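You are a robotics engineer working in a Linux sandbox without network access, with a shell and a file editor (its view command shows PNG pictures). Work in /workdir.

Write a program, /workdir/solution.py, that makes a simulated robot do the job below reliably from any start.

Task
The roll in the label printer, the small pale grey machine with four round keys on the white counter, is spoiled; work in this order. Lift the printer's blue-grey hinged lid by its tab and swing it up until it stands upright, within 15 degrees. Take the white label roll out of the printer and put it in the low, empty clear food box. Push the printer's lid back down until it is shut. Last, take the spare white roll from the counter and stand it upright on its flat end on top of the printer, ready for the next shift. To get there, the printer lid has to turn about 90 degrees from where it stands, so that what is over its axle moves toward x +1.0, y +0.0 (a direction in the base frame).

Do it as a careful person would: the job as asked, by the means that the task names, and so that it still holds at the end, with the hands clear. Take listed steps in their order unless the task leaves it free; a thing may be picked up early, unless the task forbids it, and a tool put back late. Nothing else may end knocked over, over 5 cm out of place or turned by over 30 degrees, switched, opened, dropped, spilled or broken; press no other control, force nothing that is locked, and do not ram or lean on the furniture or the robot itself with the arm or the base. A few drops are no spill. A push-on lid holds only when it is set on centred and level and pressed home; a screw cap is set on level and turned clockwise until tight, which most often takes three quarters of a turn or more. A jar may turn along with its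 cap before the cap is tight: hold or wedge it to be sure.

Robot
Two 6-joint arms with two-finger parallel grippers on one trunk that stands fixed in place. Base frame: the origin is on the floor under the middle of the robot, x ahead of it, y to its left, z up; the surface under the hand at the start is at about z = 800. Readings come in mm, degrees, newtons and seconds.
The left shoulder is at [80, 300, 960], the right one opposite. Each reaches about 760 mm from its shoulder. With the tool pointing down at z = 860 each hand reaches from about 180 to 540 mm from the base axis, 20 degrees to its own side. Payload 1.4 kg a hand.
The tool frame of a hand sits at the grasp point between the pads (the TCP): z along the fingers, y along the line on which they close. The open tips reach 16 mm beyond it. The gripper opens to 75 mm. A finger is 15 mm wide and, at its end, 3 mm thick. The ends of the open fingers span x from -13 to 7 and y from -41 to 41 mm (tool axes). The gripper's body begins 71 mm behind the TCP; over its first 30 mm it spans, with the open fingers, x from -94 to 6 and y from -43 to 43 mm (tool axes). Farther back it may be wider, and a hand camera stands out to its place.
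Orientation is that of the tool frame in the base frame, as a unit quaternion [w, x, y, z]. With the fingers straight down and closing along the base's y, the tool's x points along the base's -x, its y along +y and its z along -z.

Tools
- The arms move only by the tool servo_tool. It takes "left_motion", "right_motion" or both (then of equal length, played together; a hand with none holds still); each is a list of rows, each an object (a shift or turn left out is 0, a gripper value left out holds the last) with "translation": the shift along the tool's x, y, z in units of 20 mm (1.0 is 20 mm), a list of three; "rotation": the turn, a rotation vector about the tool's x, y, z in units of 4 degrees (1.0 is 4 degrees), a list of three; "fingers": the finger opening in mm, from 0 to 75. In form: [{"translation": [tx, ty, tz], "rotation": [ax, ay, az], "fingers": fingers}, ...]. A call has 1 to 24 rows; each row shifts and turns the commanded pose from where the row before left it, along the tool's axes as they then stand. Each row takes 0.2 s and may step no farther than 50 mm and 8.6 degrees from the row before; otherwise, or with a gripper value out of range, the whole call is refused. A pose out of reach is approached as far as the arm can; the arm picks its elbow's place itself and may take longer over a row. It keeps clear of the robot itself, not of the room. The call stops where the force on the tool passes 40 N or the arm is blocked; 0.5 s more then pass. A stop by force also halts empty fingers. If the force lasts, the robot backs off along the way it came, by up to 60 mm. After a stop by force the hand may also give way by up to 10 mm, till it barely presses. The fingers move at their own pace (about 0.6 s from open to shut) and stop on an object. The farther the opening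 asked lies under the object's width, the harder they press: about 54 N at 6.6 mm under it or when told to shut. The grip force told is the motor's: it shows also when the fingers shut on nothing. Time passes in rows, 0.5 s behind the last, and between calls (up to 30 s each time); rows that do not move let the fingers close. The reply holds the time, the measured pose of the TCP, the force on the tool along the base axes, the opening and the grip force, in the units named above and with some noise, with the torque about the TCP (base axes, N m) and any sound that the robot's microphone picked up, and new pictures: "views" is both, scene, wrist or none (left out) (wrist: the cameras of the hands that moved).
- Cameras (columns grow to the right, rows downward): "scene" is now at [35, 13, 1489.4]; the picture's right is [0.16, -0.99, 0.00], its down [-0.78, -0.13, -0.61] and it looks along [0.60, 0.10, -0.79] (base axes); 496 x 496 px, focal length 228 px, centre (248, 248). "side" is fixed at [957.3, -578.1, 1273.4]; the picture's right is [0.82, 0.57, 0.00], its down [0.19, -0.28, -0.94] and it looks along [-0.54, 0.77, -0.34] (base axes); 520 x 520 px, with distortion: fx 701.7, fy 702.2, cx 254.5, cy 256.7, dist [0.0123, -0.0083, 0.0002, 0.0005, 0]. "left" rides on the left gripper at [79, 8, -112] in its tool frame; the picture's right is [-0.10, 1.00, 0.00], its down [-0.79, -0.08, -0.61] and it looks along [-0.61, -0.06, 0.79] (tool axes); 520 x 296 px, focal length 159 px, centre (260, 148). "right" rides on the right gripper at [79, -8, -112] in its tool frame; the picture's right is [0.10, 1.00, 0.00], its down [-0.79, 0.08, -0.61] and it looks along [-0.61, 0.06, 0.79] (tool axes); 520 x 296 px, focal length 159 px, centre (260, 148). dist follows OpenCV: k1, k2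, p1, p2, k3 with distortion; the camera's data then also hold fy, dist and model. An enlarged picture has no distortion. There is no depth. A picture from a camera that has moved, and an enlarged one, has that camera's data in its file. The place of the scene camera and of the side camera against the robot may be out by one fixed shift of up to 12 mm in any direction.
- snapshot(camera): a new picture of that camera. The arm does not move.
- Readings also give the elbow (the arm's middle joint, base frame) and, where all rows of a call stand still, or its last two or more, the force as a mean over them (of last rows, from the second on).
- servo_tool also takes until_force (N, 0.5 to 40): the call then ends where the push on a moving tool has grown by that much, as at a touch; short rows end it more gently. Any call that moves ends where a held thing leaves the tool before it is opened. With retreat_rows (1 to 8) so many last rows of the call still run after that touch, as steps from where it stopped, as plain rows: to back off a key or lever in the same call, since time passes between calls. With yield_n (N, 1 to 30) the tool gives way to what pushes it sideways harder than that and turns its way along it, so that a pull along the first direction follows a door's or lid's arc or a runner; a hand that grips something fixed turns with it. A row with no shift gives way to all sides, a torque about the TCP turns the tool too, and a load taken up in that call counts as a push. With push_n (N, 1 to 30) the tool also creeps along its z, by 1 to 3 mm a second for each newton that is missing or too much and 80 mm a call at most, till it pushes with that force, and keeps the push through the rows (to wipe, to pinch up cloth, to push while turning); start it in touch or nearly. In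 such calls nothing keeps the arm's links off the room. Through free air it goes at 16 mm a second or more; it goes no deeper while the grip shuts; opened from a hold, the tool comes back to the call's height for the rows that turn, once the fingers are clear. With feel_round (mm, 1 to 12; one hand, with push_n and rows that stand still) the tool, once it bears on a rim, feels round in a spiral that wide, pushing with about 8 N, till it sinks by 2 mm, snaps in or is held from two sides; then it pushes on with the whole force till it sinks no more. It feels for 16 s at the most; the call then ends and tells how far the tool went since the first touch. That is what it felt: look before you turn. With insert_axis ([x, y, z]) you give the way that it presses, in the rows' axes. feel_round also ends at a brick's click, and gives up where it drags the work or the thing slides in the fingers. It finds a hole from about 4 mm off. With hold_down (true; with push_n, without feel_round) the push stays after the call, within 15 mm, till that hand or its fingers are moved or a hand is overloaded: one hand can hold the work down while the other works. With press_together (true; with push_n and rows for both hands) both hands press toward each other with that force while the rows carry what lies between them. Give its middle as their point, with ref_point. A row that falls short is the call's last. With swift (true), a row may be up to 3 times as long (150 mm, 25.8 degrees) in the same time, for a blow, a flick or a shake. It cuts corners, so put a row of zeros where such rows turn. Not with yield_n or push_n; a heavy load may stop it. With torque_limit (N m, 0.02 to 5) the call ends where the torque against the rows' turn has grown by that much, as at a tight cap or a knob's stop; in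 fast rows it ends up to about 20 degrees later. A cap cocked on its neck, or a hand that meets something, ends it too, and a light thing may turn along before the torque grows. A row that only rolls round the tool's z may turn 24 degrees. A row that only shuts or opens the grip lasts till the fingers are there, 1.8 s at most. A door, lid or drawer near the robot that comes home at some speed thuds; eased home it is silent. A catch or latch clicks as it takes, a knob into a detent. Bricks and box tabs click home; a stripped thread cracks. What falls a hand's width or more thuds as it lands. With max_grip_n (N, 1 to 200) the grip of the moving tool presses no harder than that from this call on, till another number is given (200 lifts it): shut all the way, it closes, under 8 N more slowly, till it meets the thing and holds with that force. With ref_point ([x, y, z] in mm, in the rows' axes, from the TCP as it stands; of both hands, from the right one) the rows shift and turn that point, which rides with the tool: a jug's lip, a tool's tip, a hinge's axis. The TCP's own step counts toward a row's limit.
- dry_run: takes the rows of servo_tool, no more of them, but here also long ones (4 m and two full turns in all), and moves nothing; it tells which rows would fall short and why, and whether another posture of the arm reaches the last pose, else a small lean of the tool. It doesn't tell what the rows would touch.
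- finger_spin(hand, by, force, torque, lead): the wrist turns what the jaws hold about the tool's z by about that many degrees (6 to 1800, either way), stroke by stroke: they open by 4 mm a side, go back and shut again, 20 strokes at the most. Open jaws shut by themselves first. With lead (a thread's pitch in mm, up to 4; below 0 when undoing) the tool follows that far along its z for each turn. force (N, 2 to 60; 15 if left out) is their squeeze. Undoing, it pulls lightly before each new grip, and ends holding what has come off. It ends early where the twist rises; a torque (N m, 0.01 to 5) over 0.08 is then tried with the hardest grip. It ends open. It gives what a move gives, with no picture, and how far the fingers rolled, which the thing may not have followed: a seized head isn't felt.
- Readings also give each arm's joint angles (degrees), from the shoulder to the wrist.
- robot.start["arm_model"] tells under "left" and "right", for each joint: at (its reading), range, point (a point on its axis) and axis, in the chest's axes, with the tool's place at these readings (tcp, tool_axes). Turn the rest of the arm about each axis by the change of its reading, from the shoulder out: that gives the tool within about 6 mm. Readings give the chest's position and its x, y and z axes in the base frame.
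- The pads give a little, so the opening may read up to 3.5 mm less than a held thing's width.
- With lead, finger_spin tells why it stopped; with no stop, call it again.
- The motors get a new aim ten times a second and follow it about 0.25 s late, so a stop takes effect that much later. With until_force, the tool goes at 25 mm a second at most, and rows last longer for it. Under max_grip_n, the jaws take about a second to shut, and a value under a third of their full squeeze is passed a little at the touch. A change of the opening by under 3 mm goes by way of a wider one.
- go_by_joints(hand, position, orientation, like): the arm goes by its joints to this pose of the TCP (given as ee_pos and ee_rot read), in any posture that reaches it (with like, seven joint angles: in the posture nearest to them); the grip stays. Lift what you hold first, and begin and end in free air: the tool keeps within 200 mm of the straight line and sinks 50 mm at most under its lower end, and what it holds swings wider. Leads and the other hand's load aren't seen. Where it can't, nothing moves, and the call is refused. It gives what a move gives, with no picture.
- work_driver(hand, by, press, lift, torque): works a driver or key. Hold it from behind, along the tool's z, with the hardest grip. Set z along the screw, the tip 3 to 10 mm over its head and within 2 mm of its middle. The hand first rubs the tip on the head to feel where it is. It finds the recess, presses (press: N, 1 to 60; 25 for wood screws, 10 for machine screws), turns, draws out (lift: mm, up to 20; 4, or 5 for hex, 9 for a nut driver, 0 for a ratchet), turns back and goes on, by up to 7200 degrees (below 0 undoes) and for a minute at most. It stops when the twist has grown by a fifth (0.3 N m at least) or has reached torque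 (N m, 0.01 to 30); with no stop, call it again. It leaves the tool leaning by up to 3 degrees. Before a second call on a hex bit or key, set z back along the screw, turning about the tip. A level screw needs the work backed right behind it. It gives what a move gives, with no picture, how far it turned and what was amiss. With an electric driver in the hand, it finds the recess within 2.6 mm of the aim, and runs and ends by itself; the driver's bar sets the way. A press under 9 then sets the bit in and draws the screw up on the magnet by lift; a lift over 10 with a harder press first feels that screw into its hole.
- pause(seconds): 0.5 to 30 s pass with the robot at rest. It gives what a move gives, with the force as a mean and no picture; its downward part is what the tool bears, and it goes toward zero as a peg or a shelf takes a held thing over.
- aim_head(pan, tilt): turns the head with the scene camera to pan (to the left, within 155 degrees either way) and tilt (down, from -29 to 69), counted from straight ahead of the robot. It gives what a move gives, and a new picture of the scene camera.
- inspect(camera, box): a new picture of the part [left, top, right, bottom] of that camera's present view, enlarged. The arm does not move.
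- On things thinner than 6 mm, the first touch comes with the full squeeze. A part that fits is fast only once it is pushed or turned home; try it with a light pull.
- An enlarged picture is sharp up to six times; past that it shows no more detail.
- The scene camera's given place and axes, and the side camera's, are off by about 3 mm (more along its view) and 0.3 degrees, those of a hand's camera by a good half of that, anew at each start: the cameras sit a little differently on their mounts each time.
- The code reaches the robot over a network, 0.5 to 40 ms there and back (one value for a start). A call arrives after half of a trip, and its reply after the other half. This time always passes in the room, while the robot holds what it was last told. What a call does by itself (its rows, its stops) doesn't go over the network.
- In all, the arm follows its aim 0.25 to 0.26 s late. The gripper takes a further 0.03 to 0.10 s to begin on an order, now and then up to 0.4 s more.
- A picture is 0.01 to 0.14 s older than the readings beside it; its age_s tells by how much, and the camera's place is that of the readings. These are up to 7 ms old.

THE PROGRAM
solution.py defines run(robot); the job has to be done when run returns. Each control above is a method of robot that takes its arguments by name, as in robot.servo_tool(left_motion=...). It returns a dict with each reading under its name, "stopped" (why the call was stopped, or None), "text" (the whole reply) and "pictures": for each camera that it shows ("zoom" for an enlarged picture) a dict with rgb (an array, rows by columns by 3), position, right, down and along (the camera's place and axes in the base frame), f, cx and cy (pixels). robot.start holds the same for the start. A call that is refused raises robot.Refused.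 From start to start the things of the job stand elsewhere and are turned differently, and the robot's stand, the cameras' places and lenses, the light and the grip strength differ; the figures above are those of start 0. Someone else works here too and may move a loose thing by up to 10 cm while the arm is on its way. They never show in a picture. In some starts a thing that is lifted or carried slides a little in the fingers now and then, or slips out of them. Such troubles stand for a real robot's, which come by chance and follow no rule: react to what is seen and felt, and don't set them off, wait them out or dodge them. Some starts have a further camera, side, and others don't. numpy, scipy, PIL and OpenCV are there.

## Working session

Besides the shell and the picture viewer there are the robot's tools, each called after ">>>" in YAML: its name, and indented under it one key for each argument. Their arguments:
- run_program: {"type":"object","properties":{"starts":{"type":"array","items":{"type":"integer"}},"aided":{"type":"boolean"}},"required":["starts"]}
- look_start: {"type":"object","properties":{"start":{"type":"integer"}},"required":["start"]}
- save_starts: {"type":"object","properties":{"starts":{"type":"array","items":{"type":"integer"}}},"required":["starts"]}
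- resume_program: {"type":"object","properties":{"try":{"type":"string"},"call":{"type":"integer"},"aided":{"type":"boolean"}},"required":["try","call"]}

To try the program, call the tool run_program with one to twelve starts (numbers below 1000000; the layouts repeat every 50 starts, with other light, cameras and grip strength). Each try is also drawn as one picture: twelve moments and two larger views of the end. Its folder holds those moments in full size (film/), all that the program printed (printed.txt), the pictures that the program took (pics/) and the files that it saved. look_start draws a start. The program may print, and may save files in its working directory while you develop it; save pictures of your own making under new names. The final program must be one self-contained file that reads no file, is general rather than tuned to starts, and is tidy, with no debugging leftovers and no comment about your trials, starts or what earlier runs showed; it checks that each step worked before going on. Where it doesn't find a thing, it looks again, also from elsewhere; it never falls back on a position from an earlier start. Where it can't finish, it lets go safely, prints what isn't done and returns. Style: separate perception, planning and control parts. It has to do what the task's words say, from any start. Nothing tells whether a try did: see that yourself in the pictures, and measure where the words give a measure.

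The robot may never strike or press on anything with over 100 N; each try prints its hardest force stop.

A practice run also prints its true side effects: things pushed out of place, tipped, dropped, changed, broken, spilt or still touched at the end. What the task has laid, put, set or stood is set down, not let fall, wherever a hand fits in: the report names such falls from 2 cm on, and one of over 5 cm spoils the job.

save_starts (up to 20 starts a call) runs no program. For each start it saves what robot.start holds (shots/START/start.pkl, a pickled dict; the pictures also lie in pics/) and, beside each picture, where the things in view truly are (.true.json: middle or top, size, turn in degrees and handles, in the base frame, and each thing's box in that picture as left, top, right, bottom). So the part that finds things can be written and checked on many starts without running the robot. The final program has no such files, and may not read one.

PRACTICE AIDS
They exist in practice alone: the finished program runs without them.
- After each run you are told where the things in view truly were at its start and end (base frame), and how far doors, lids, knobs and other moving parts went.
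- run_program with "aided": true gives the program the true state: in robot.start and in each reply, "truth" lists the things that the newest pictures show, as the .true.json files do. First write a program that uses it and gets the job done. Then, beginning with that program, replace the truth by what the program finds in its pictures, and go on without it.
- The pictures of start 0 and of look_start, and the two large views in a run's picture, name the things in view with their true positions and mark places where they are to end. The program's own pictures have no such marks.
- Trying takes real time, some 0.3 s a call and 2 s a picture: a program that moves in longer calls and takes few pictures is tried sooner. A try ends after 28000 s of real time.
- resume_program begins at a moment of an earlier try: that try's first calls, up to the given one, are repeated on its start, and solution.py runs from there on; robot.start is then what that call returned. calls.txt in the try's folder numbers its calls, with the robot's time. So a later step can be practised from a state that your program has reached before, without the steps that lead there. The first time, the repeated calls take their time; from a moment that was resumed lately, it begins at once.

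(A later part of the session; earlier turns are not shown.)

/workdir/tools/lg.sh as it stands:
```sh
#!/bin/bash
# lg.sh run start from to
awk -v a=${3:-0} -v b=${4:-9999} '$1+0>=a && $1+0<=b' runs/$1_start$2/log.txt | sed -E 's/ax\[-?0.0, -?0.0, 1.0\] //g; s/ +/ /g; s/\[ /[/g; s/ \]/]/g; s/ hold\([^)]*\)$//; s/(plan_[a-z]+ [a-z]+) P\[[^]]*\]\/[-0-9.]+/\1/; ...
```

>>> run_program:
  starts: [301,306,313,315,317,332,333,347,307,310,336,349]
  aided: true

```text
start 301: the program ran to its end; ended at 471 s after 222 calls; force stops 0; side effects: none; picture: runs/025_start301/film.png
truly, at the start (base frame, mm): printer lid middle [590.0, -64.0, 889.0], turned to -0.0 degrees (shut 0.0, open 105.0); sample box middle [489.0, 300.0, 830.0], turned -176.0 degrees; label roll middle [502.0, -339.0, 829.0], turned 18.0 degrees; label printer middle [574.0, -2.0, 842.0], turned -166.0 degrees; label printer cord middle [433.0, -159.0, 819.0]; label printer plug middle [525.0, -182.0, 821.0], turned -89.0 degrees; print key middle [505.0, 42.0, 887.0], slid to -0.0 (shut 0.0, open 2.0); sweets price key middle [541.0, 51.0, 887.0], slid to -0.0 (shut 0.0, open 2.0); ink pad middle [700.0, -330.0, 808.0], turned -90.0 degrees; rusk price key middle [577.0, 60.0, 887.0], slid to -0.0 (shut 0.0, open 2.0); biscuit price key middle [614.0, 70.0, 887.0], slid to -0.0 (shut 0.0, open 2.0); rubber stamp middle [700.0, -190.0, 839.0], turned -90.0 degrees; left counter drawer middle [620.0, 160.0, 645.0], slid to 0.0 (shut 0.0, open 380.0); right counter drawer middle [620.0, -520.0, 645.0], slid to 0.0 (shut 0.0, open 380.0); shop scale tare button middle [796.0, 260.0, 864.0], slid to -0.0 (shut 0.0, open 2.0); old price card middle [797.0, -340.0, 800.0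], turned -90.0 degrees
truly, at the end (base frame, mm): printer lid middle [586.0, -60.0, 889.0], turned to -0.0 degrees (shut 0.0, open 105.0); label roll middle [492.0, 300.0, 831.0], turned 104.0 degrees; sample box middle [490.0, 305.0, 830.0], turned -174.0 degrees; label roll middle [587.0, -60.0, 919.0], turned 12.0 degrees; label printer middle [568.0, 2.0, 842.0], turned -164.0 degrees; label printer cord middle [426.0, -152.0, 821.0]; label printer plug middle [513.0, -180.0, 821.0], turned -90.0 degrees
truly, parts that move: printer lid turns from 0 (shut) to 105 (open) degrees: -0 at the start, -0 to 88.8 on the way, -0 at the end; print key slides from 0 (shut) to 2 (open) mm: -0 at the start, -0 to -0 on the way, -0 at the end; sweets price key slides from 0 (shut) to 2 (open) mm: -0 at the start, -0 to -0 on the way, -0 at the end; rusk price key slides from 0 (shut) to 2 (open) mm: -0 at the start, -0 to -0 on the way, -0 at the end; biscuit price key slides from 0 (shut) to 2 (open) mm: -0 at the start, -0 to -0 on the way, -0 at the end; left counter drawer slides from 0 (shut) to 380 (open) mm: 0 at the start, 0 to 0 on the way, 0 at the end; right counter drawer slides from 0 (shut) to 380 (open) mm: 0 at the start, 0 to 0 on the way, 0 at the end; shop scale tare button slides from 0 (shut) to 2 (open) mm: -0 at the start, -0 to -0 on the way, -0 at the end
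Done.

start 306: the program ran to its end; ended at 482 s after 242 calls; force stops 0; side effects: none; picture: runs/025_start306/film.png
truly, at the start (base frame, mm): printer lid middle [637.0, -36.0, 889.0], turned to -0.0 degrees (shut 0.0, open 105.0); sample box middle [461.0, 287.0, 830.0], turned -97.0 degrees; label roll middle [449.0, -230.0, 829.0], turned 153.0 degrees; label printer middle [581.0, -4.0, 842.0], turned -120.0 degrees; biscuit price key middle [557.0, 75.0, 887.0], slid to -0.0 (shut 0.0, open 2.0); rusk price key middle [539.0, 42.0, 887.0], slid to -0.0 (shut 0.0, open 2.0); ink pad middle [700.0, -330.0, 808.0], turned -90.0 degrees; print key middle [502.0, -23.0, 887.0], slid to -0.0 (shut 0.0, open 2.0); sweets price key middle [520.0, 9.0, 887.0], slid to -0.0 (shut 0.0, open 2.0); rubber stamp middle [700.0, -190.0, 839.0], turned -90.0 degrees; left counter drawer middle [620.0, 160.0, 645.0], slid to 0.0 (shut 0.0, open 380.0); right counter drawer middle [620.0, -520.0, 645.0], slid to 0.0 (shut 0.0, open 380.0); shop scale tare button middle [796.0, 260.0, 864.0], slid to -0.0 (shut 0.0, open 2.0); label printer cord middle [756.0, -114.0, 818.0]; old price card middle [797.0, -340.0, 800.0], turned -90.0 degrees; empty roll core middle [774.0, -145.0, 808.0], turned 28.0 degrees
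truly, at the end (base frame, mm): printer lid middle [632.0, -41.0, 889.0], turned to -0.0 degrees (shut 0.0, open 105.0); label roll middle [462.0, 289.0, 831.0], turned -4.0 degrees; sample box middle [461.0, 287.0, 830.0], turned -97.0 degrees; label roll middle [631.0, -37.0, 919.0], turned 168.0 degrees; label printer middle [576.0, -9.0, 842.0], turned -120.0 degrees
truly, parts that move: printer lid turns from 0 (shut) to 105 (open) degrees: -0 at the start, -0 to 89.3 on the way, -0 at the end; biscuit price key slides from 0 (shut) to 2 (open) mm: -0 at the start, -0 to -0 on the way, -0 at the end; rusk price key slides from 0 (shut) to 2 (open) mm: -0 at the start, -0 to -0 on the way, -0 at the end; print key slides from 0 (shut) to 2 (open) mm: -0 at the start, -0 to -0 on the way, -0 at the end; sweets price key slides from 0 (shut) to 2 (open) mm: -0 at the start, -0 to -0 on the way, -0 at the end; left counter drawer slides from 0 (shut) to 380 (open) mm: 0 at the start, 0 to 0 on the way, 0 at the end; right counter drawer slides from 0 (shut) to 380 (open) mm: 0 at the start, 0 to 0 on the way, 0 at the end; shop scale tare button slides from 0 (shut) to 2 (open) mm: -0 at the start, -0 to -0 on the way, -0 at the end
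Done.

start 313: the program ran to its end; ended at 495 s after 250 calls; force stops 0; side effects: none; picture: runs/025_start313/film.png
truly, at the start (base frame, mm): printer lid middle [690.0, 7.0, 889.0], turned to -0.0 degrees (shut 0.0, open 105.0); sample box middle [552.0, 287.0, 830.0], turned 169.0 degrees; label roll middle [546.0, -273.0, 829.0], turned -44.0 degrees; label printer middle [630.0, 32.0, 842.0], turned -112.0 degrees; biscuit price key middle [596.0, 106.0, 887.0], slid to -0.0 (shut 0.0, open 2.0); rusk price key middle [582.0, 71.0, 887.0], slid to -0.0 (shut 0.0, open 2.0); sweets price key middle [568.0, 37.0, 887.0], slid to -0.0 (shut 0.0, open 2.0); print key middle [554.0, 2.0, 887.0], slid to -0.0 (shut 0.0, open 2.0); ink pad middle [750.0, -280.0, 808.0], turned -90.0 degrees; left counter drawer middle [670.0, 210.0, 645.0], slid to 0.0 (shut 0.0, open 380.0); rubber stamp middle [750.0, -140.0, 839.0], turned -90.0 degrees; right counter drawer middle [670.0, -470.0, 645.0], slid to 0.0 (shut 0.0, open 380.0); microfibre cloth middle [671.0, -631.0, 803.0], its own corners [[505.0, -461.0, 803.0], [503.0, -785.0, 804.0], [826.0, -793.0, 803.0], [828.0, -470.0, 805.0]], 100% lying open; shop scale tare button middle [846.0, 310.0, 864.0], slid to -0.0 (shut 0.0, open 2.0)
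truly, at the end (base frame, mm): printer lid middle [695.0, 11.0, 889.0], turned to -0.0 degrees (shut 0.0, open 105.0); label roll middle [533.0, 288.0, 831.0], turned 70.0 degrees; sample box middle [552.0, 287.0, 830.0], turned 169.0 degrees; label roll middle [677.0, -21.0, 919.0], turned -23.0 degrees; label printer middle [635.0, 35.0, 842.0], turned -111.0 degrees
truly, parts that move: printer lid turns from 0 (shut) to 105 (open) degrees: -0 at the start, -0 to 88.6 on the way, -0 at the end; biscuit price key slides from 0 (shut) to 2 (open) mm: -0 at the start, -0 to -0 on the way, -0 at the end; rusk price key slides from 0 (shut) to 2 (open) mm: -0 at the start, -0 to -0 on the way, -0 at the end; sweets price key slides from 0 (shut) to 2 (open) mm: -0 at the start, -0 to -0 on the way, -0 at the end; print key slides from 0 (shut) to 2 (open) mm: -0 at the start, -0 to -0 on the way, -0 at the end; left counter drawer slides from 0 (shut) to 380 (open) mm: 0 at the start, 0 to 0 on the way, 0 at the end; right counter drawer slides from 0 (shut) to 380 (open) mm: 0 at the start, 0 to 0 on the way, 0 at the end; shop scale tare button slides from 0 (shut) to 2 (open) mm: -0 at the start, -0 to -0 on the way, -0 at the end
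Done.

start 315: the program ran to its end; ended at 505 s after 247 calls; force stops 0; side effects: none; picture: runs/025_start315/film.png
truly, at the start (base frame, mm): printer lid middle [630.0, -3.0, 889.0], turned to -0.0 degrees (shut 0.0, open 105.0); sample box middle [539.0, 290.0, 830.0], turned 21.0 degrees; label roll middle [536.0, -348.0, 829.0], turned -141.0 degrees; label printer middle [566.0, -1.0, 842.0], turned -92.0 degrees; biscuit price key middle [508.0, 57.0, 887.0], slid to -0.0 (shut 0.0, open 2.0); print key middle [504.0, -55.0, 887.0], slid to -0.0 (shut 0.0, open 2.0); ink pad middle [700.0, -330.0, 808.0], turned -90.0 degrees; rusk price key middle [507.0, 20.0, 887.0], slid to -0.0 (shut 0.0, open 2.0); sweets price key middle [505.0, -18.0, 887.0], slid to -0.0 (shut 0.0, open 2.0); rubber stamp middle [700.0, -190.0, 839.0], turned -90.0 degrees; left counter drawer middle [620.0, 160.0, 645.0], slid to 0.0 (shut 0.0, open 380.0); right counter drawer middle [620.0, -520.0, 645.0], slid to 0.0 (shut 0.0, open 380.0); shop scale tare button middle [796.0, 260.0, 864.0], slid to -0.0 (shut 0.0, open 2.0); old price card middle [797.0, -340.0, 800.0], turned -90.0 degrees; empty roll core middle [775.0, -145.0, 808.0], turned -150.0 degrees; scan key middle [615.0, 660.0, 829.0], slid to -0.0 (shut 0.0, open 2.0)
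truly, at the end (base frame, mm): printer lid middle [608.0, -16.0, 889.0], turned to -0.0 degrees (shut 0.0, open 105.0); label roll middle [539.0, 303.0, 831.0], turned 117.0 degrees; sample box middle [539.0, 295.0, 830.0], turned 25.0 degrees; label roll middle [606.0, -14.0, 919.0], turned -106.0 degrees; label printer middle [544.0, -15.0, 842.0], turned -90.0 degrees
truly, parts that move: printer lid turns from 0 (shut) to 105 (open) degrees: -0 at the start, -0 to 90.8 on the way, -0 at the end; biscuit price key slides from 0 (shut) to 2 (open) mm: -0 at the start, -0 to -0 on the way, -0 at the end; print key slides from 0 (shut) to 2 (open) mm: -0 at the start, -0 to -0 on the way, -0 at the end; rusk price key slides from 0 (shut) to 2 (open) mm: -0 at the start, -0 to -0 on the way, -0 at the end; sweets price key slides from 0 (shut) to 2 (open) mm: -0 at the start, -0 to -0 on the way, -0 at the end; left counter drawer slides from 0 (shut) to 380 (open) mm: 0 at the start, 0 to 0 on the way, 0 at the end; right counter drawer slides from 0 (shut) to 380 (open) mm: 0 at the start, 0 to 0 on the way, 0 at the end; shop scale tare button slides from 0 (shut) to 2 (open) mm: -0 at the start, -0 to -0 on the way, -0 at the end
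Done.

start 317: the program ran to its end; ended at 450 s after 216 calls; force stops 0; side effects: none; picture: runs/025_start317/film.png
truly, at the start (base frame, mm): printer lid middle [645.0, -54.0, 889.0], turned to -0.0 degrees (shut 0.0, open 105.0); sample box middle [560.0, 289.0, 830.0], turned 164.0 degrees; label roll middle [461.0, -340.0, 829.0], turned 128.0 degrees; label printer middle [581.0, -50.0, 842.0], turned -94.0 degrees; print key middle [518.0, -103.0, 887.0], slid to -0.0 (shut 0.0, open 2.0); sweets price key middle [520.0, -65.0, 887.0], slid to -0.0 (shut 0.0, open 2.0); rusk price key middle [522.0, -28.0, 887.0], slid to -0.0 (shut 0.0, open 2.0); rubber stamp middle [700.0, -290.0, 839.0], turned -90.0 degrees; biscuit price key middle [525.0, 10.0, 887.0], slid to -0.0 (shut 0.0, open 2.0); ink pad middle [700.0, -430.0, 808.0], turned -90.0 degrees; scan key middle [615.0, 560.0, 829.0], slid to -0.0 (shut 0.0, open 2.0); price checker middle [630.0, 560.0, 814.0], turned -90.0 degrees; empty roll core middle [775.0, -245.0, 808.0], turned -150.0 degrees; left counter drawer middle [620.0, 60.0, 645.0], slid to 0.0 (shut 0.0, open 380.0); label printer cord middle [788.0, -188.0, 812.0]; shop scale tare button middle [796.0, 160.0, 864.0], slid to -0.0 (shut 0.0, open 2.0)
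truly, at the end (base frame, mm): printer lid middle [645.0, -54.0, 889.0], turned to -0.0 degrees (shut 0.0, open 105.0); label roll middle [538.0, 297.0, 831.0], turned 66.0 degrees; sample box middle [560.0, 289.0, 830.0], turned 164.0 degrees; label roll middle [646.0, -54.0, 919.0], turned 162.0 degrees; label printer middle [581.0, -50.0, 842.0], turned -94.0 degrees; scan key middle [615.0, 560.0, 829.0], slid to -0.0 (shut 0.0, open 2.0); price checker middle [630.0, 560.0, 814.0], turned -90.0 degrees
truly, parts that move: printer lid turns from 0 (shut) to 105 (open) degrees: -0 at the start, -0 to 92 on the way, -0 at the end; print key slides from 0 (shut) to 2 (open) mm: -0 at the start, -0 to -0 on the way, -0 at the end; sweets price key slides from 0 (shut) to 2 (open) mm: -0 at the start, -0 to -0 on the way, -0 at the end; rusk price key slides from 0 (shut) to 2 (open) mm: -0 at the start, -0 to -0 on the way, -0 at the end; biscuit price key slides from 0 (shut) to 2 (open) mm: -0 at the start, -0 to -0 on the way, -0 at the end; scan key slides from 0 (shut) to 2 (open) mm: -0 at the start, -0 to -0 on the way, -0 at the end; left counter drawer slides from 0 (shut) to 380 (open) mm: 0 at the start, 0 to 0 on the way, 0 at the end; shop scale tare button slides from 0 (shut) to 2 (open) mm: -0 at the start, -0 to -0 on the way, -0 at the end
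Done.

start 332: the program ran to its end; ended at 497 s after 236 calls; force stops 0; side effects: none; picture: runs/025_start332/film.png
truly, at the start (base frame, mm): printer lid middle [574.0, 122.0, 889.0], turned to -0.0 degrees (shut 0.0, open 105.0); sample box middle [484.0, 358.0, 830.0], turned 154.0 degrees; label roll middle [570.0, -158.0, 829.0], turned 175.0 degrees; label printer middle [555.0, 60.0, 842.0], turned -17.0 degrees; ink pad middle [650.0, -280.0, 808.0], turned -90.0 degrees; biscuit price key middle [484.0, 19.0, 887.0], slid to -0.0 (shut 0.0, open 2.0); rubber stamp middle [650.0, -140.0, 839.0], turned -90.0 degrees; left counter drawer middle [570.0, 210.0, 645.0], slid to 0.0 (shut 0.0, open 380.0); rusk price key middle [520.0, 9.0, 887.0], slid to -0.0 (shut 0.0, open 2.0); right counter drawer middle [570.0, -470.0, 645.0], slid to 0.0 (shut 0.0, open 380.0); sweets price key middle [556.0, -2.0, 887.0], slid to -0.0 (shut 0.0, open 2.0); shop scale tare button middle [746.0, 310.0, 864.0], slid to -0.0 (shut 0.0, open 2.0); print key middle [592.0, -13.0, 887.0], slid to -0.0 (shut 0.0, open 2.0); old price card middle [747.0, -290.0, 800.0], turned -90.0 degrees; microfibre cloth middle [571.0, -631.0, 803.0], its own corners [[405.0, -461.0, 803.0], [403.0, -785.0, 804.0], [726.0, -793.0, 803.0], [728.0, -470.0, 805.0]], 100% lying open; empty roll core middle [725.0, -95.0, 808.0], turned -150.0 degrees
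truly, at the end (base frame, mm): printer lid middle [546.0, 130.0, 889.0], turned to -0.0 degrees (shut 0.0, open 105.0); label roll middle [481.0, 357.0, 831.0], turned -115.0 degrees; sample box middle [484.0, 358.0, 830.0], turned 154.0 degrees; label roll middle [539.0, 133.0, 919.0], turned -106.0 degrees; label printer middle [529.0, 68.0, 842.0], turned -15.0 degrees; microfibre cloth middle [571.0, -631.0, 803.0], its own corners [[405.0, -461.0, 803.0], [403.0, -785.0, 804.0], [726.0, -793.0, 803.0], [728.0, -470.0, 805.0]], 100% lying open; scan key middle [565.0, 710.0, 829.0], slid to -0.0 (shut 0.0, open 2.0)
truly, parts that move: printer lid turns from 0 (shut) to 105 (open) degrees: -0 at the start, -0 to 89.7 on the way, -0 at the end; biscuit price key slides from 0 (shut) to 2 (open) mm: -0 at the start, -0 to -0 on the way, -0 at the end; left counter drawer slides from 0 (shut) to 380 (open) mm: 0 at the start, 0 to 0 on the way, 0 at the end; rusk price key slides from 0 (shut) to 2 (open) mm: -0 at the start, -0 to -0 on the way, -0 at the end; right counter drawer slides from 0 (shut) to 380 (open) mm: 0 at the start, 0 to 0 on the way, 0 at the end; sweets price key slides from 0 (shut) to 2 (open) mm: -0 at the start, -0 to -0 on the way, -0 at the end; shop scale tare button slides from 0 (shut) to 2 (open) mm: -0 at the start, -0 to -0 on the way, -0 at the end; print key slides from 0 (shut) to 2 (open) mm: -0 at the start, -0 to -0 on the way, -0 at the end
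Done.

start 333: the program ran to its end; ended at 525 s after 254 calls; force stops 0; side effects: none; picture: runs/025_start333/film.png
truly, at the start (base frame, mm): printer lid middle [648.0, -64.0, 889.0], turned to -0.0 degrees (shut 0.0, open 105.0); sample box middle [586.0, 228.0, 830.0], turned -75.0 degrees; label roll middle [504.0, -234.0, 829.0], turned -106.0 degrees; label printer middle [586.0, -45.0, 842.0], turned -107.0 degrees; print key middle [513.0, -82.0, 887.0], slid to -0.0 (shut 0.0, open 2.0); sweets price key middle [524.0, -46.0, 887.0], slid to -0.0 (shut 0.0, open 2.0); biscuit price key middle [545.0, 26.0, 887.0], slid to -0.0 (shut 0.0, open 2.0); rusk price key middle [535.0, -10.0, 887.0], slid to -0.0 (shut 0.0, open 2.0); ink pad middle [750.0, -380.0, 808.0], turned -90.0 degrees; rubber stamp middle [750.0, -240.0, 839.0], turned -90.0 degrees; left counter drawer middle [670.0, 110.0, 645.0], slid to 0.0 (shut 0.0, open 380.0); scan key middle [665.0, 610.0, 829.0], slid to -0.0 (shut 0.0, open 2.0); price checker middle [680.0, 610.0, 814.0], turned -90.0 degrees; label printer cord middle [794.0, -146.0, 814.0]; empty roll core middle [825.0, -195.0, 808.0], turned -150.0 degrees
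truly, at the end (base frame, mm): printer lid middle [636.0, -62.0, 889.0], turned to -0.0 degrees (shut 0.0, open 105.0); label roll middle [586.0, 228.0, 831.0], turned -166.0 degrees; sample box middle [586.0, 228.0, 830.0], turned -75.0 degrees; label roll middle [639.0, -61.0, 919.0], turned -104.0 degrees; label printer middle [574.0, -47.0, 842.0], turned -103.0 degrees
truly, parts that move: printer lid turns from 0 (shut) to 105 (open) degrees: -0 at the start, -0 to 89.3 on the way, -0 at the end; print key slides from 0 (shut) to 2 (open) mm: -0 at the start, -0 to -0 on the way, -0 at the end; sweets price key slides from 0 (shut) to 2 (open) mm: -0 at the start, -0 to -0 on the way, -0 at the end; biscuit price key slides from 0 (shut) to 2 (open) mm: -0 at the start, -0 to -0 on the way, -0 at the end; rusk price key slides from 0 (shut) to 2 (open) mm: -0 at the start, -0 to -0 on the way, -0 at the end; left counter drawer slides from 0 (shut) to 380 (open) mm: 0 at the start, 0 to 0 on the way, 0 at the end; scan key slides from 0 (shut) to 2 (open) mm: -0 at the start, -0 to -0 on the way, -0 at the end; shop scale tare button slides from 0 (shut) to 2 (open) mm: -0 at the start, -0 to -0 on the way, -0 at the end
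Done.

start 347: the program ran to its end; ended at 508 s after 250 calls; force stops 0; side effects: none; picture: runs/025_start347/film.png
truly, at the start (base frame, mm): printer lid middle [665.0, 11.0, 889.0], turned to -0.0 degrees (shut 0.0, open 105.0); sample box middle [589.0, 233.0, 830.0], turned -144.0 degrees; label roll middle [467.0, -331.0, 829.0], turned 139.0 degrees; label printer middle [601.0, 14.0, 842.0], turned -93.0 degrees; biscuit price key middle [544.0, 72.0, 887.0], slid to -0.0 (shut 0.0, open 2.0); ink pad middle [700.0, -330.0, 808.0], turned -90.0 degrees; print key middle [539.0, -40.0, 887.0], slid to -0.0 (shut 0.0, open 2.0); rusk price key middle [542.0, 35.0, 887.0], slid to -0.0 (shut 0.0, open 2.0); rubber stamp middle [700.0, -190.0, 839.0], turned -90.0 degrees; sweets price key middle [540.0, -2.0, 887.0], slid to -0.0 (shut 0.0, open 2.0); left counter drawer middle [620.0, 160.0, 645.0], slid to 0.0 (shut 0.0, open 380.0); right counter drawer middle [620.0, -520.0, 645.0], slid to 0.0 (shut 0.0, open 380.0); shop scale tare button middle [796.0, 260.0, 864.0], slid to -0.0 (shut 0.0, open 2.0); old price card middle [797.0, -340.0, 800.0], turned -90.0 degrees; empty roll core middle [775.0, -145.0, 808.0], turned -150.0 degrees; scan key middle [615.0, 660.0, 829.0], slid to -0.0 (shut 0.0, open 2.0)
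truly, at the end (base frame, mm): printer lid middle [656.0, 9.0, 889.0], turned to -0.0 degrees (shut 0.0, open 105.0); label roll middle [590.0, 243.0, 831.0], turned -84.0 degrees; sample box middle [588.0, 234.0, 830.0], turned -143.0 degrees; label roll middle [651.0, -29.0, 919.0], turned 174.0 degrees; label printer middle [592.0, 15.0, 842.0], turned -95.0 degrees
truly, parts that move: printer lid turns from 0 (shut) to 105 (open) degrees: -0 at the start, -0 to 91 on the way, -0 at the end; biscuit price key slides from 0 (shut) to 2 (open) mm: -0 at the start, -0 to -0 on the way, -0 at the end; print key slides from 0 (shut) to 2 (open) mm: -0 at the start, -0 to -0 on the way, -0 at the end; rusk price key slides from 0 (shut) to 2 (open) mm: -0 at the start, -0 to -0 on the way, -0 at the end; sweets price key slides from 0 (shut) to 2 (open) mm: -0 at the start, -0 to -0 on the way, -0 at the end; left counter drawer slides from 0 (shut) to 380 (open) mm: 0 at the start, 0 to 0 on the way, 0 at the end; right counter drawer slides from 0 (shut) to 380 (open) mm: 0 at the start, 0 to 0 on the way, 0 at the end; shop scale tare button slides from 0 (shut) to 2 (open) mm: -0 at the start, -0 to -0 on the way, -0 at the end
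Done.

start 307: the program ran to its end; ended at 392 s after 173 calls; force stops 0; side effects: none; picture: runs/025_start307/film.png
truly, at the start (base frame, mm): printer lid middle [471.0, 31.0, 889.0], turned to -0.0 degrees (shut 0.0, open 105.0); sample box middle [455.0, 243.0, 830.0], turned -41.0 degrees; label roll middle [511.0, -230.0, 829.0], turned -109.0 degrees; label printer middle [452.0, -31.0, 842.0], turned -17.0 degrees; ink pad middle [600.0, -380.0, 808.0], turned -90.0 degrees; sweets price key middle [453.0, -93.0, 887.0], slid to -0.0 (shut 0.0, open 2.0); rubber stamp middle [600.0, -240.0, 839.0], turned -90.0 degrees; print key middle [489.0, -104.0, 887.0], slid to -0.0 (shut 0.0, open 2.0); rusk price key middle [417.0, -83.0, 887.0], slid to -0.0 (shut 0.0, open 2.0); biscuit price key middle [382.0, -72.0, 887.0], slid to -0.0 (shut 0.0, open 2.0); empty roll core middle [675.0, -195.0, 808.0], turned -150.0 degrees; shop scale tare button middle [696.0, 210.0, 864.0], slid to -0.0 (shut 0.0, open 2.0); old price card middle [697.0, -390.0, 800.0], turned -90.0 degrees; left counter drawer middle [520.0, 110.0, 645.0], slid to 0.0 (shut 0.0, open 380.0); scan key middle [515.0, 610.0, 829.0], slid to -0.0 (shut 0.0, open 2.0); price checker middle [530.0, 610.0, 814.0], turned -90.0 degrees
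truly, at the end (base frame, mm): printer lid middle [471.0, 31.0, 889.0], turned to -0.0 degrees (shut 0.0, open 105.0); label roll middle [445.0, 248.0, 831.0], turned 48.0 degrees; sample box middle [452.0, 239.0, 830.0], turned -42.0 degrees; label roll middle [472.0, 33.0, 919.0], turned -70.0 degrees; label printer middle [452.0, -31.0, 842.0], turned -17.0 degrees; scan key middle [515.0, 610.0, 829.0], slid to -0.0 (shut 0.0, open 2.0); price checker middle [530.0, 610.0, 814.0], turned -90.0 degrees; ink pad middle [600.0, -380.0, 808.0], turned -90.0 degrees; biscuit price key middle [382.0, -72.0, 887.0], slid to -0.0 (shut 0.0, open 2.0); rusk price key middle [417.0, -83.0, 887.0], slid to -0.0 (shut 0.0, open 2.0); sweets price key middle [453.0, -93.0, 887.0], slid to -0.0 (shut 0.0, open 2.0); print key middle [489.0, -104.0, 887.0], slid to -0.0 (shut 0.0, open 2.0); microfibre cloth middle [521.0, -731.0, 803.0], its own corners [[355.0, -561.0, 803.0], [353.0, -885.0, 804.0], [676.0, -893.0, 803.0], [678.0, -570.0, 805.0]], 100% lying open; rubber stamp middle [600.0, -240.0, 839.0], turned -90.0 degrees
truly, parts that move: printer lid turns from 0 (shut) to 105 (open) degrees: -0 at the start, -0 to 87 on the way, -0 at the end; sweets price key slides from 0 (shut) to 2 (open) mm: -0 at the start, -0 to -0 on the way, -0 at the end; print key slides from 0 (shut) to 2 (open) mm: -0 at the start, -0 to -0 on the way, -0 at the end; rusk price key slides from 0 (shut) to 2 (open) mm: -0 at the start, -0 to -0 on the way, -0 at the end; biscuit price key slides from 0 (shut) to 2 (open) mm: -0 at the start, -0 to -0 on the way, -0 at the end; shop scale tare button slides from 0 (shut) to 2 (open) mm: -0 at the start, -0 to -0 on the way, -0 at the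 end; left counter drawer slides from 0 (shut) to 380 (open) mm: 0 at the start, 0 to 0 on the way, 0 at the end; scan key slides from 0 (shut) to 2 (open) mm: -0 at the start, -0 to -0 on the way, -0 at the end
Done.

start 310: the program ran to its end; ended at 456 s after 225 calls; force stops 0; side effects: none; picture: runs/025_start310/film.png
truly, at the start (base frame, mm): printer lid middle [598.0, -115.0, 889.0], turned to -0.0 degrees (shut 0.0, open 105.0); sample box middle [490.0, 251.0, 830.0], turned -21.0 degrees; label roll middle [602.0, -279.0, 829.0], turned -3.0 degrees; label printer middle [535.0, -125.0, 842.0], turned -81.0 degrees; print key middle [485.0, -190.0, 887.0], slid to -0.0 (shut 0.0, open 2.0); sweets price key middle [479.0, -153.0, 887.0], slid to -0.0 (shut 0.0, open 2.0); rusk price key middle [473.0, -116.0, 887.0], slid to -0.0 (shut 0.0, open 2.0); biscuit price key middle [467.0, -79.0, 887.0], slid to -0.0 (shut 0.0, open 2.0); rubber stamp middle [700.0, -290.0, 839.0], turned -90.0 degrees; ink pad middle [700.0, -430.0, 808.0], turned -90.0 degrees; scan key middle [615.0, 560.0, 829.0], slid to -0.0 (shut 0.0, open 2.0); price checker middle [630.0, 560.0, 814.0], turned -90.0 degrees; empty roll core middle [774.0, -245.0, 808.0], turned 87.0 degrees; label printer cord middle [776.0, -200.0, 812.0]; left counter drawer middle [620.0, 60.0, 645.0], slid to 0.0 (shut 0.0, open 380.0); shop scale tare button middle [796.0, 160.0, 864.0], slid to -0.0 (shut 0.0, open 2.0)
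truly, at the end (base frame, mm): printer lid middle [598.0, -115.0, 889.0], turned to -0.0 degrees (shut 0.0, open 105.0); label roll middle [493.0, 254.0, 831.0], turned 73.0 degrees; sample box middle [490.0, 251.0, 830.0], turned -21.0 degrees; label roll middle [601.0, -112.0, 919.0], turned 19.0 degrees; label printer middle [535.0, -125.0, 842.0], turned -81.0 degrees; print key middle [485.0, -190.0, 887.0], slid to -0.0 (shut 0.0, open 2.0); sweets price key middle [479.0, -153.0, 887.0], slid to -0.0 (shut 0.0, open 2.0); rusk price key middle [473.0, -116.0, 887.0], slid to -0.0 (shut 0.0, open 2.0); scan key middle [615.0, 560.0, 829.0], slid to -0.0 (shut 0.0, open 2.0)
truly, parts that move: printer lid turns from 0 (shut) to 105 (open) degrees: -0 at the start, -0 to 85.2 on the way, -0 at the end; print key slides from 0 (shut) to 2 (open) mm: -0 at the start, -0 to -0 on the way, -0 at the end; sweets price key slides from 0 (shut) to 2 (open) mm: -0 at the start, -0 to -0 on the way, -0 at the end; rusk price key slides from 0 (shut) to 2 (open) mm: -0 at the start, -0 to -0 on the way, -0 at the end; biscuit price key slides from 0 (shut) to 2 (open) mm: -0 at the start, -0 to -0 on the way, -0 at the end; scan key slides from 0 (shut) to 2 (open) mm: -0 at the start, -0 to -0 on the way, -0 at the end; left counter drawer slides from 0 (shut) to 380 (open) mm: 0 at the start, 0 to 0 on the way, 0 at the end; shop scale tare button slides from 0 (shut) to 2 (open) mm: -0 at the start, -0 to -0 on the way, -0 at the end
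Done.

start 336: the program ran to its end; ended at 405 s after 191 calls; force stops 0; side effects: none; picture: runs/025_start336/film.png
truly, at the start (base frame, mm): printer lid middle [487.0, -98.0, 889.0], turned to -0.0 degrees (shut 0.0, open 105.0); sample box middle [577.0, 326.0, 830.0], turned -114.0 degrees; label roll middle [503.0, -351.0, 829.0], turned 177.0 degrees; label printer middle [467.0, -160.0, 842.0], turned -17.0 degrees; rusk price key middle [432.0, -211.0, 887.0], slid to -0.0 (shut 0.0, open 2.0); biscuit price key middle [396.0, -200.0, 887.0], slid to -0.0 (shut 0.0, open 2.0); sweets price key middle [467.0, -222.0, 887.0], slid to -0.0 (shut 0.0, open 2.0); print key middle [503.0, -234.0, 887.0], slid to -0.0 (shut 0.0, open 2.0); ink pad middle [650.0, -380.0, 808.0], turned -90.0 degrees; rubber stamp middle [650.0, -240.0, 839.0], turned -90.0 degrees; empty roll core middle [725.0, -195.0, 808.0], turned -150.0 degrees; scan key middle [565.0, 610.0, 829.0], slid to -0.0 (shut 0.0, open 2.0); left counter drawer middle [570.0, 110.0, 645.0], slid to 0.0 (shut 0.0, open 380.0); shop scale tare button middle [746.0, 210.0, 864.0], slid to -0.0 (shut 0.0, open 2.0); price checker middle [580.0, 610.0, 814.0], turned -90.0 degrees; old price card middle [747.0, -390.0, 800.0], turned -90.0 degrees
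truly, at the end (base frame, mm): printer lid middle [487.0, -98.0, 889.0], turned to -0.0 degrees (shut 0.0, open 105.0); label roll middle [577.0, 329.0, 831.0], turned -26.0 degrees; sample box middle [577.0, 326.0, 830.0], turned -113.0 degrees; label roll middle [489.0, -96.0, 919.0], turned -156.0 degrees; label printer middle [467.0, -160.0, 842.0], turned -17.0 degrees; biscuit price key middle [396.0, -200.0, 887.0], slid to -0.0 (shut 0.0, open 2.0); rusk price key middle [432.0, -211.0, 887.0], slid to -0.0 (shut 0.0, open 2.0); sweets price key middle [467.0, -222.0, 887.0], slid to -0.0 (shut 0.0, open 2.0); print key middle [503.0, -234.0, 887.0], slid to -0.0 (shut 0.0, open 2.0); scan key middle [565.0, 610.0, 829.0], slid to -0.0 (shut 0.0, open 2.0); price checker middle [580.0, 610.0, 814.0], turned -90.0 degrees; ink pad middle [650.0, -380.0, 808.0], turned -90.0 degrees
truly, parts that move: printer lid turns from 0 (shut) to 105 (open) degrees: -0 at the start, -0 to 89.6 on the way, -0 at the end; rusk price key slides from 0 (shut) to 2 (open) mm: -0 at the start, -0 to -0 on the way, -0 at the end; biscuit price key slides from 0 (shut) to 2 (open) mm: -0 at the start, -0 to -0 on the way, -0 at the end; sweets price key slides from 0 (shut) to 2 (open) mm: -0 at the start, -0 to -0 on the way, -0 at the end; print key slides from 0 (shut) to 2 (open) mm: -0 at the start, -0 to -0 on the way, -0 at the end; scan key slides from 0 (shut) to 2 (open) mm: -0 at the start, -0 to -0 on the way, -0 at the end; left counter drawer slides from 0 (shut) to 380 (open) mm: 0 at the start, 0 to 0 on the way, 0 at the end; shop scale tare button slides from 0 (shut) to 2 (open) mm: -0 at the start, -0 to -0 on the way, -0 at the end
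Done.

start 349: the program ran to its end; ended at 691 s after 311 calls; force stops 0; side effects: none; picture: runs/025_start349/film.png
truly, at the start (base frame, mm): printer lid middle [492.0, -6.0, 889.0], turned to -0.0 degrees (shut 0.0, open 105.0); sample box middle [578.0, 365.0, 830.0], turned 105.0 degrees; label roll middle [423.0, -134.0, 829.0], turned 23.0 degrees; label printer middle [475.0, 56.0, 842.0], turned -165.0 degrees; label printer cord middle [423.0, -126.0, 842.0]; sweets price key middle [441.0, 109.0, 887.0], slid to -0.0 (shut 0.0, open 2.0); rusk price key middle [477.0, 118.0, 887.0], slid to -0.0 (shut 0.0, open 2.0); ink pad middle [600.0, -280.0, 808.0], turned -90.0 degrees; print key middle [405.0, 99.0, 887.0], slid to -0.0 (shut 0.0, open 2.0); biscuit price key middle [514.0, 128.0, 887.0], slid to -0.0 (shut 0.0, open 2.0); label printer plug middle [475.0, -94.0, 821.0], turned -91.0 degrees; rubber stamp middle [600.0, -140.0, 839.0], turned -90.0 degrees; left counter drawer middle [520.0, 210.0, 645.0], slid to 0.0 (shut 0.0, open 380.0); shop scale tare button middle [696.0, 310.0, 864.0], slid to -0.0 (shut 0.0, open 2.0); old price card middle [697.0, -290.0, 800.0], turned -90.0 degrees; right counter drawer middle [520.0, -470.0, 645.0], slid to 0.0 (shut 0.0, open 380.0)
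truly, at the end (base frame, mm): printer lid middle [486.0, -22.0, 889.0], turned to -0.0 degrees (shut 0.0, open 105.0); label roll middle [580.0, 368.0, 831.0], turned 15.0 degrees; sample box middle [578.0, 365.0, 830.0], turned 105.0 degrees; label roll middle [487.0, -21.0, 919.0], turned 85.0 degrees; label printer middle [468.0, 41.0, 842.0], turned -164.0 degrees; label printer cord middle [410.0, -151.0, 863.0]; microfibre cloth middle [521.0, -631.0, 803.0], its own corners [[355.0, -461.0, 803.0], [353.0, -785.0, 804.0], [676.0, -793.0, 803.0], [678.0, -470.0, 805.0]], 100% lying open; label printer plug middle [462.0, -160.0, 819.0], turned -126.0 degrees; scan key middle [515.0, 710.0, 829.0], slid to -0.0 (shut 0.0, open 2.0); print key middle [398.0, 83.0, 887.0], slid to -0.0 (shut 0.0, open 2.0); sweets price key middle [434.0, 93.0, 887.0], slid to -0.0 (shut 0.0, open 2.0); ink pad middle [600.0, -280.0, 808.0], turned -90.0 degrees; price checker middle [530.0, 710.0, 814.0], turned -90.0 degrees; rusk price key middle [470.0, 103.0, 887.0], slid to -0.0 (shut 0.0, open 2.0); biscuit price key middle [506.0, 113.0, 887.0], slid to -0.0 (shut 0.0, open 2.0)
truly, parts that move: printer lid turns from 0 (shut) to 105 (open) degrees: -0 at the start, -0 to 88 on the way, -0 at the end; sweets price key slides from 0 (shut) to 2 (open) mm: -0 at the start, -0 to -0 on the way, -0 at the end; rusk price key slides from 0 (shut) to 2 (open) mm: -0 at the start, -0 to -0 on the way, -0 at the end; print key slides from 0 (shut) to 2 (open) mm: -0 at the start, -0 to -0 on the way, -0 at the end; biscuit price key slides from 0 (shut) to 2 (open) mm: -0 at the start, -0 to -0 on the way, -0 at the end; left counter drawer slides from 0 (shut) to 380 (open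) mm: 0 at the start, 0 to 0 on the way, 0 at the end; shop scale tare button slides from 0 (shut) to 2 (open) mm: -0 at the start, -0 to -0 on the way, -0 at the end; right counter drawer slides from 0 (shut) to 380 (open) mm: 0 at the start, 0 to 0 on the way, 0 at the end
Looking again: the right hand closed to 63 mm instead of 54 mm.
Looking again: the right hand closed to 58 mm instead of 54 mm.
Looking again: the printer is not where it was.
Done.
```

```bash
cd /workdir; W=190 tools/lg.sh 025 349 | awk '/stand_spare_roll/{f=1} f' | grep -v -E "find_box|lid_angle|find_printer|fit_panel|stand_back" | head -120
```

```text
134 stand_spare_roll 
139 find_roll spare
140 find_rolls 70 -> m([413.5 -135.3 830.2] h0 0.66) m([414.4 -135.7 828.6] h-0 0.66) m([414.5 -134.5 827.1] ax[-0.9, 0.43, 0.0] h127 0.38) 
141 find_rolls 180 -> m([414.4 -135.4 829.5] h0 0.55) m([329.2 54.9 827.1] ax[-0.05, 1.0, -0.0] h-48 0.29) m([523.1 -118.3 827.3] ax[0.27, 0.96, 0.0] h123 0.29) 
142 find_rolls 180 -> m([327.3 493.8 826.6] ax[0.02, 1.0, 0.0] h89 0.29) m([670.9 483.7 826.9] ax[-0.01, 1.0, -0.0] h-162 0.29) m([655.7 247.2 826.6] ax[0.06, 1.0, -0.0] h-122 0.26) 
143 find_rolls 180 -> m([414.5 -135.6 828.8] h0 0.53) m([691.7 -321.2 828.] ax[0.43, 0.9, -0.0] h-170 0.29) m([689.7 -500.7 827.1] ax[-0.04, 1.0, -0.0] h-122 0.26) 
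144 find_rolls 130 -> m([542.7 98.2 915.2] ax[-0.21, 0.98, -0.0] h-92 0.29) m([377.4 137.8 917.5] h0 0.23) m([535.9 121.8 915.6] ax[-0.37, 0.93, 0.0] h124 0.17) 
144 carry_roll spare
144 cords_around P[413.5 -135.3 830.2]/0.0
145 fit_roll P[413.5 -135.3 830.2]/0.0 -> m([413. -135. 831.] h0 0.66) 
149 fit_roll P[413.5 -135.3 830.2]/0.0 -> m([413.8 -136. 826.5] h0 0.78) 
152 fit_roll P[413.5 -135.3 830.2]/0.0 -> m([411.8 -136.1 827.1] h0 0.38) 
155 fit_roll P[413.5 -135.3 830.2]/0.0 -> m([414. -135.1 826.5] h0 0.48) 
156 -> 597pts
156 choose_pick spare
156 plan_disentangle 597pts right P[413.5 -135.3 830.2]/0.0 -> plan(right strain 0.62 cost 8.30 [24.7 23.5 -0.9 19.3 23.6 18.9 -5.3 -30.3 -90. -0.8 11.8 1.2]) hold([7.7 0. 20.9]) 75.00 [20.8
156 plan_disentangle 597pts left P[413.5 -135.3 830.2]/0.0 -> plan(left strain 0.74 cost 9.35 [31.1 24. -4.1 -52.6 0.1 8. -6.1 -19.3 89.2 -0.9 -21.3 0.3]) hold([12.9 0. 18.5]) 75.00 [20.4s]
156 approach_roll spare
159 fit_roll P[413.5 -135.3 830.2]/0.0 -> m([411.8 -135.7 828.3] h0 0.47) 
169 TRUE label roll [([425, -135, 829], 17, 0)]
169 . enter r at [407.4 -138.8 853.8] miss [-2.7 -2.9 1.3] trim [5.9 4.6 -1.5] F [-6. -4. 2.] w 74.8
170 TRUE label roll [([430, -130, 829], 15, 0)]
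170 . grip r at [412. -134.7 854.4] miss [1.9 1.2 1.9] trim [5.9 4.6 -1.5] F [-2. -1. 2.] w 62.7
170 TROUBLE in carry_roll the right hand closed to 63 mm instead of 54 mm
172 TRUE label roll [([428, -134, 829], 14, 0)]
176 TRUE label roll [([580, 368, 831], 15, 90)]
179 find_roll spare
180 find_rolls 70 -> m([420.1 -135.4 828.2] h0 0.82) m([417.7 -138.6 831.] h0 0.45) m([464.6 -153.5 829.5] ax[-0.92, 0.4, -0.0] h14 0.37) 
180 carry_roll spare
180 cords_around P[420.1 -135.4 828.2]/0.0
181 fit_roll P[420.1 -135.4 828.2]/0.0 -> m([421.3 -136.1 826.2] h0 0.84) 
185 fit_roll P[420.1 -135.4 828.2]/0.0 -> m([419. -134.8 824.7] h0 0.63) 
188 fit_roll P[420.1 -135.4 828.2]/0.0 -> m([417.9 -135.7 826.8] h0 0.46) 
191 fit_roll P[420.1 -135.4 828.2]/0.0 -> m([419.5 -135.1 825.3] h0 0.60) 
192 -> 742pts
192 choose_pick spare
192 plan_disentangle 742pts right P[420.1 -135.4 828.2]/0.0 -> plan(right strain 0.55 cost 6.76 [61.1 12.9 5.8 23.7 6.9 17.2 3.4 -0.2 -61.6 -0.1 -0.2 0.9]) hold([5.5 0. 11.3]) 75.00 [24.3s]
192 plan_disentangle 742pts left P[420.1 -135.4 828.2]/0.0 -> plan(left strain 0.63 cost 6.94 [61.4 13. 6. -51.5 16.6 40.1 0.9 7.6 24. -0.7 -15.3 1.3]) hold([5.5 0. 11.4]) 75.00 [23.3s]
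192 approach_roll spare
195 fit_roll P[420.1 -135.4 828.2]/0.0 -> m([418.2 -134.6 826.8] h0 0.74) 
206 . enter r at [412.1 -134.3 839.7] miss [1.2 0.4 1.3] trim [3.4 3.8 1.2] F [-4. -3. 2.] w 75.0
207 TRUE label roll [([429, -131, 829], 15, 0)]
207 . grip r at [412.1 -132.5 838.] miss [1.1 2.1 -0.4] trim [3.4 3.8 1.2] F [-2. -1. 2.] w 58.5
207 TROUBLE in carry_roll the right hand closed to 58 mm instead of 54 mm
216 find_roll spare
217 find_rolls 70 -> m([421. -133.4 828.1] h0 0.86) m([418.4 -136.6 830.5] h0 0.41) m([428.2 -132. 826.4] ax[-0.82, 0.58, -0.0] h54 0.32) 
217 carry_roll spare
217 cords_around P[421. -133.4 828.1]/0.0
218 fit_roll P[421. -133.4 828.1]/0.0 -> m([420.8 -133.4 827.8] h0 0.89) 
222 fit_roll P[421. -133.4 828.1]/0.0 -> m([419.3 -132.9 825.6] h0 0.74) 
225 fit_roll P[421. -133.4 828.1]/0.0 -> m([418.4 -133.1 826.] h0 0.81) 
228 fit_roll P[421. -133.4 828.1]/0.0 -> m([419.1 -132.3 826.9] h0 0.63) 
229 -> 712pts
229 choose_pick spare
229 plan_disentangle 712pts right P[421. -133.4 828.1]/0.0 -> plan(right strain 0.55 cost 5.37 [58.9 7.3 4.9 8.8 12.3 32.5 3. 3. 85.6 -0.2 -3.2 0.5]) hold([0.7 0. 7.9]) 75.00 [20.9s]
229 plan_disentangle 712pts left P[421. -133.4 828.1]/0.0 -> plan(left strain 0.55 cost 5.70 [59.7 9.7 5.3 -66.1 -15.3 40. -0.2 -7.2 -11.8 -0.6 9.6 0.3]) hold([2.7 0. 9.5]) 75.00 [20.9s]
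229 draw_chart 
230 choose_pick spare
230 plan_disentangle 712pts right P[421. -133.4 828.1]/0.0 -> plan(right strain 0.55 cost 5.49 [58.2 7.5 5.2 9. 14.1 19. 1. -1.5 37.8 -0.5 4.7 0.1]) hold([0.6 0. 8.4]) 75.00 [19.8s]
230 plan_disentangle 712pts left P[421. -133.4 828.1]/0.0 -> plan(left strain 0.55 cost 6.30 [58.7 11.4 5.2 -62.4 -2.7 41.6 2.9 2.9 -87.6 -0.8 -7.1 0.9]) hold([4. 0. 10.4]) 75.00 [20.1s]
230 approach_roll spare
233 fit_roll P[421. -133.4 828.1]/0.0 -> m([418.1 -133.7 828.] h1 0.72) 
243 . enter r at [412.5 -135.7 834.] miss [0.6 -0.2 1.2] trim [5.1 1.8 3.3] F [-3. -0. 2.] w 74.6
244 TRUE label roll [([428, -129, 829], 15, 0)]
244 . grip r at [414. -133.9 835.2] miss [2.1 1.5 2.4] trim [5.1 1.8 3.3] F [-2. -1. 2.] w 53.9
245 TRUE printer lid [([485, -20, 890], -0, '')]
245 TRUE label printer [([468, 43, 843], -165, 0)]
245 TRUE label roll [([345, -146, 890], 21, 8)]
245 put_on_lid right
245 plan_place right hold([0.7 0. 7.9]) -> plan(right strain 0.01 cost 0.01 [0.2 -0.4 -4.6 -0.6 -16. 0.]) 
246 TRUE printer lid [([486, -22, 889], -0, '')]
246 TRUE label printer [([468, 41, 842], -164, 0)]
246 TRUE label roll [([484, -15, 973], 49, 4)]
248 TRUE label roll [([580, 368, 831], 15, 90)]
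248 fit_held_roll P[472.7 -20.2 981.1]/-130.7 P[0.7 0. 7.9]/180.0 -> m([4.6 0.4 9.5] ax[0.87, 0.02, 0.49] h-179 0.49) 
248 confirm_printer 
249 TROUBLE in confirm_printer the printer is not where it was
249 put_aside right
249 plan_place right hold([4.6 0.4 9.5]) -> plan(right strain 0.53 cost 0.31 [-0. -0.1 81.7 -0.9 -0.3 0.]) 
249 set_down right
249 plan_place right hold([4.6 0.4 9.5]) -> plan(right strain 0.53 cost 0.31 [-0. -0.1 81.7 -0.9 -0.3 0.]) 
250 TRUE label roll [([361, -60, 891], 40, 2)]
255 TRUE label roll [([366, -54, 830], 40, 2)]
255 . enter r at [352.5 -58.2 836.8] miss [1. 1.9 2.2] trim [3.8 3.6 4.1] F [-1. -1. -4.] w 53.9
261 TRUE label roll [([580, 368, 831], 15, 90)]
264 find_roll spare
265 find_rolls 70 -> m([357.5 -56.9 828.8] h0 0.87) m([358.6 -57.2 826.7] h-0 0.87) m([329.9 6.3 827.4] ax[-0.01, 1.0, 0.0] h97 0.35) 
265 carry_roll spare
265 cords_around P[357.5 -56.9 828.8]/0.0
266 fit_roll P[357.5 -56.9 828.8]/0.0 -> m([357.5 -56.9 828.8] h0 0.86) 
270 fit_roll P[357.5 -56.9 828.8]/0.0 -> m([356.3 -55.3 826.6] h0 0.53) 
273 fit_roll P[357.5 -56.9 828.8]/0.0 -> m([355.6 -56.4 827.] h0 0.83) 
276 fit_roll P[357.5 -56.9 828.8]/0.0 -> m([355.2 -54.5 828.1] h0 0.69) 
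277 -> 163pts
277 choose_pick spare
277 plan_disentangle 163pts right P[357.5 -56.9 828.8]/0.0 -> plan(right strain 0.19 cost 0.97 [52.8 3.5 3.4 32.7 4. 80.6 0.7 11.3 -23.4 -0.8 -23.4 0.2]) hold([-2.3 0. 4.8]) 75.00 [5.3s]
277 approach_roll spare
280 fit_roll P[357.5 -56.9 828.8]/0.0 -> m([355.8 -55.6 828.] h0 0.76) 
288 . enter r at [350.1 -55.3 829.8] miss [-0.5 0.8 -0.1] trim [-0.5 0.2 -4.] F [-1. 0. 2.] w 74.8
289 TRUE label roll [([366, -53, 829], 40, 0)]
289 . grip r at [350.1 -55.4 828.7] miss [-0.6 0.7 -1.2] trim [-0.5 0.2 -4.] F [-0. 1. 2.] w 53.9
290 TRUE label roll [([352, -60, 950], 40, 3)]
290 put_on_lid right
290 plan_place right hold([-2.3 0. 4.8]) -> plan(right strain 0.01 cost 0.01 [0.4 -0.7 -0.5 -0.1 -23.5 0.]) 
291 TRUE label roll [([479, -23, 976], 90, 2)]
293 fit_held_roll P[467.9 -33.1 976.7]/-124.0 P[-2.3 0. 4.8]/180.0 -> m([-3. 0.1 7.1] ax[0.79, 0.01, 0.61] h180 0.49) 
293 confirm_printer 
294 set_down right
294 plan_place right hold([-3. 0.1 7.1]) -> plan(right strain 0.02 cost 0.01 [0.3 -0.7 38.5 -0.7 -18.2 0.]) 
295 TRUE label roll [([482, -27, 971], 85, 4)]
301 TRUE label roll [([487, -21, 920], 85, 2)]
301 . enter r at [474. -28.4 920.7] miss [2.1 1.4 3.8] trim [3.8 4.7 0.8] F [0. 0. 2.] w 53.9
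307 TRUE label roll [([580, 368, 831], 15, 90)]
310 find_roll spare
311 find_rolls 70 -> m([482.3 -22.9 915.2] h0 1.00) m([479.5 -23.3 918.1] h-0 1.00) m([484. -23.3 914.6] ax[1.0, -0.04, -0.0] h-153 0.48) 
311 END robot time 685.2 real 1596 cpu 322
```

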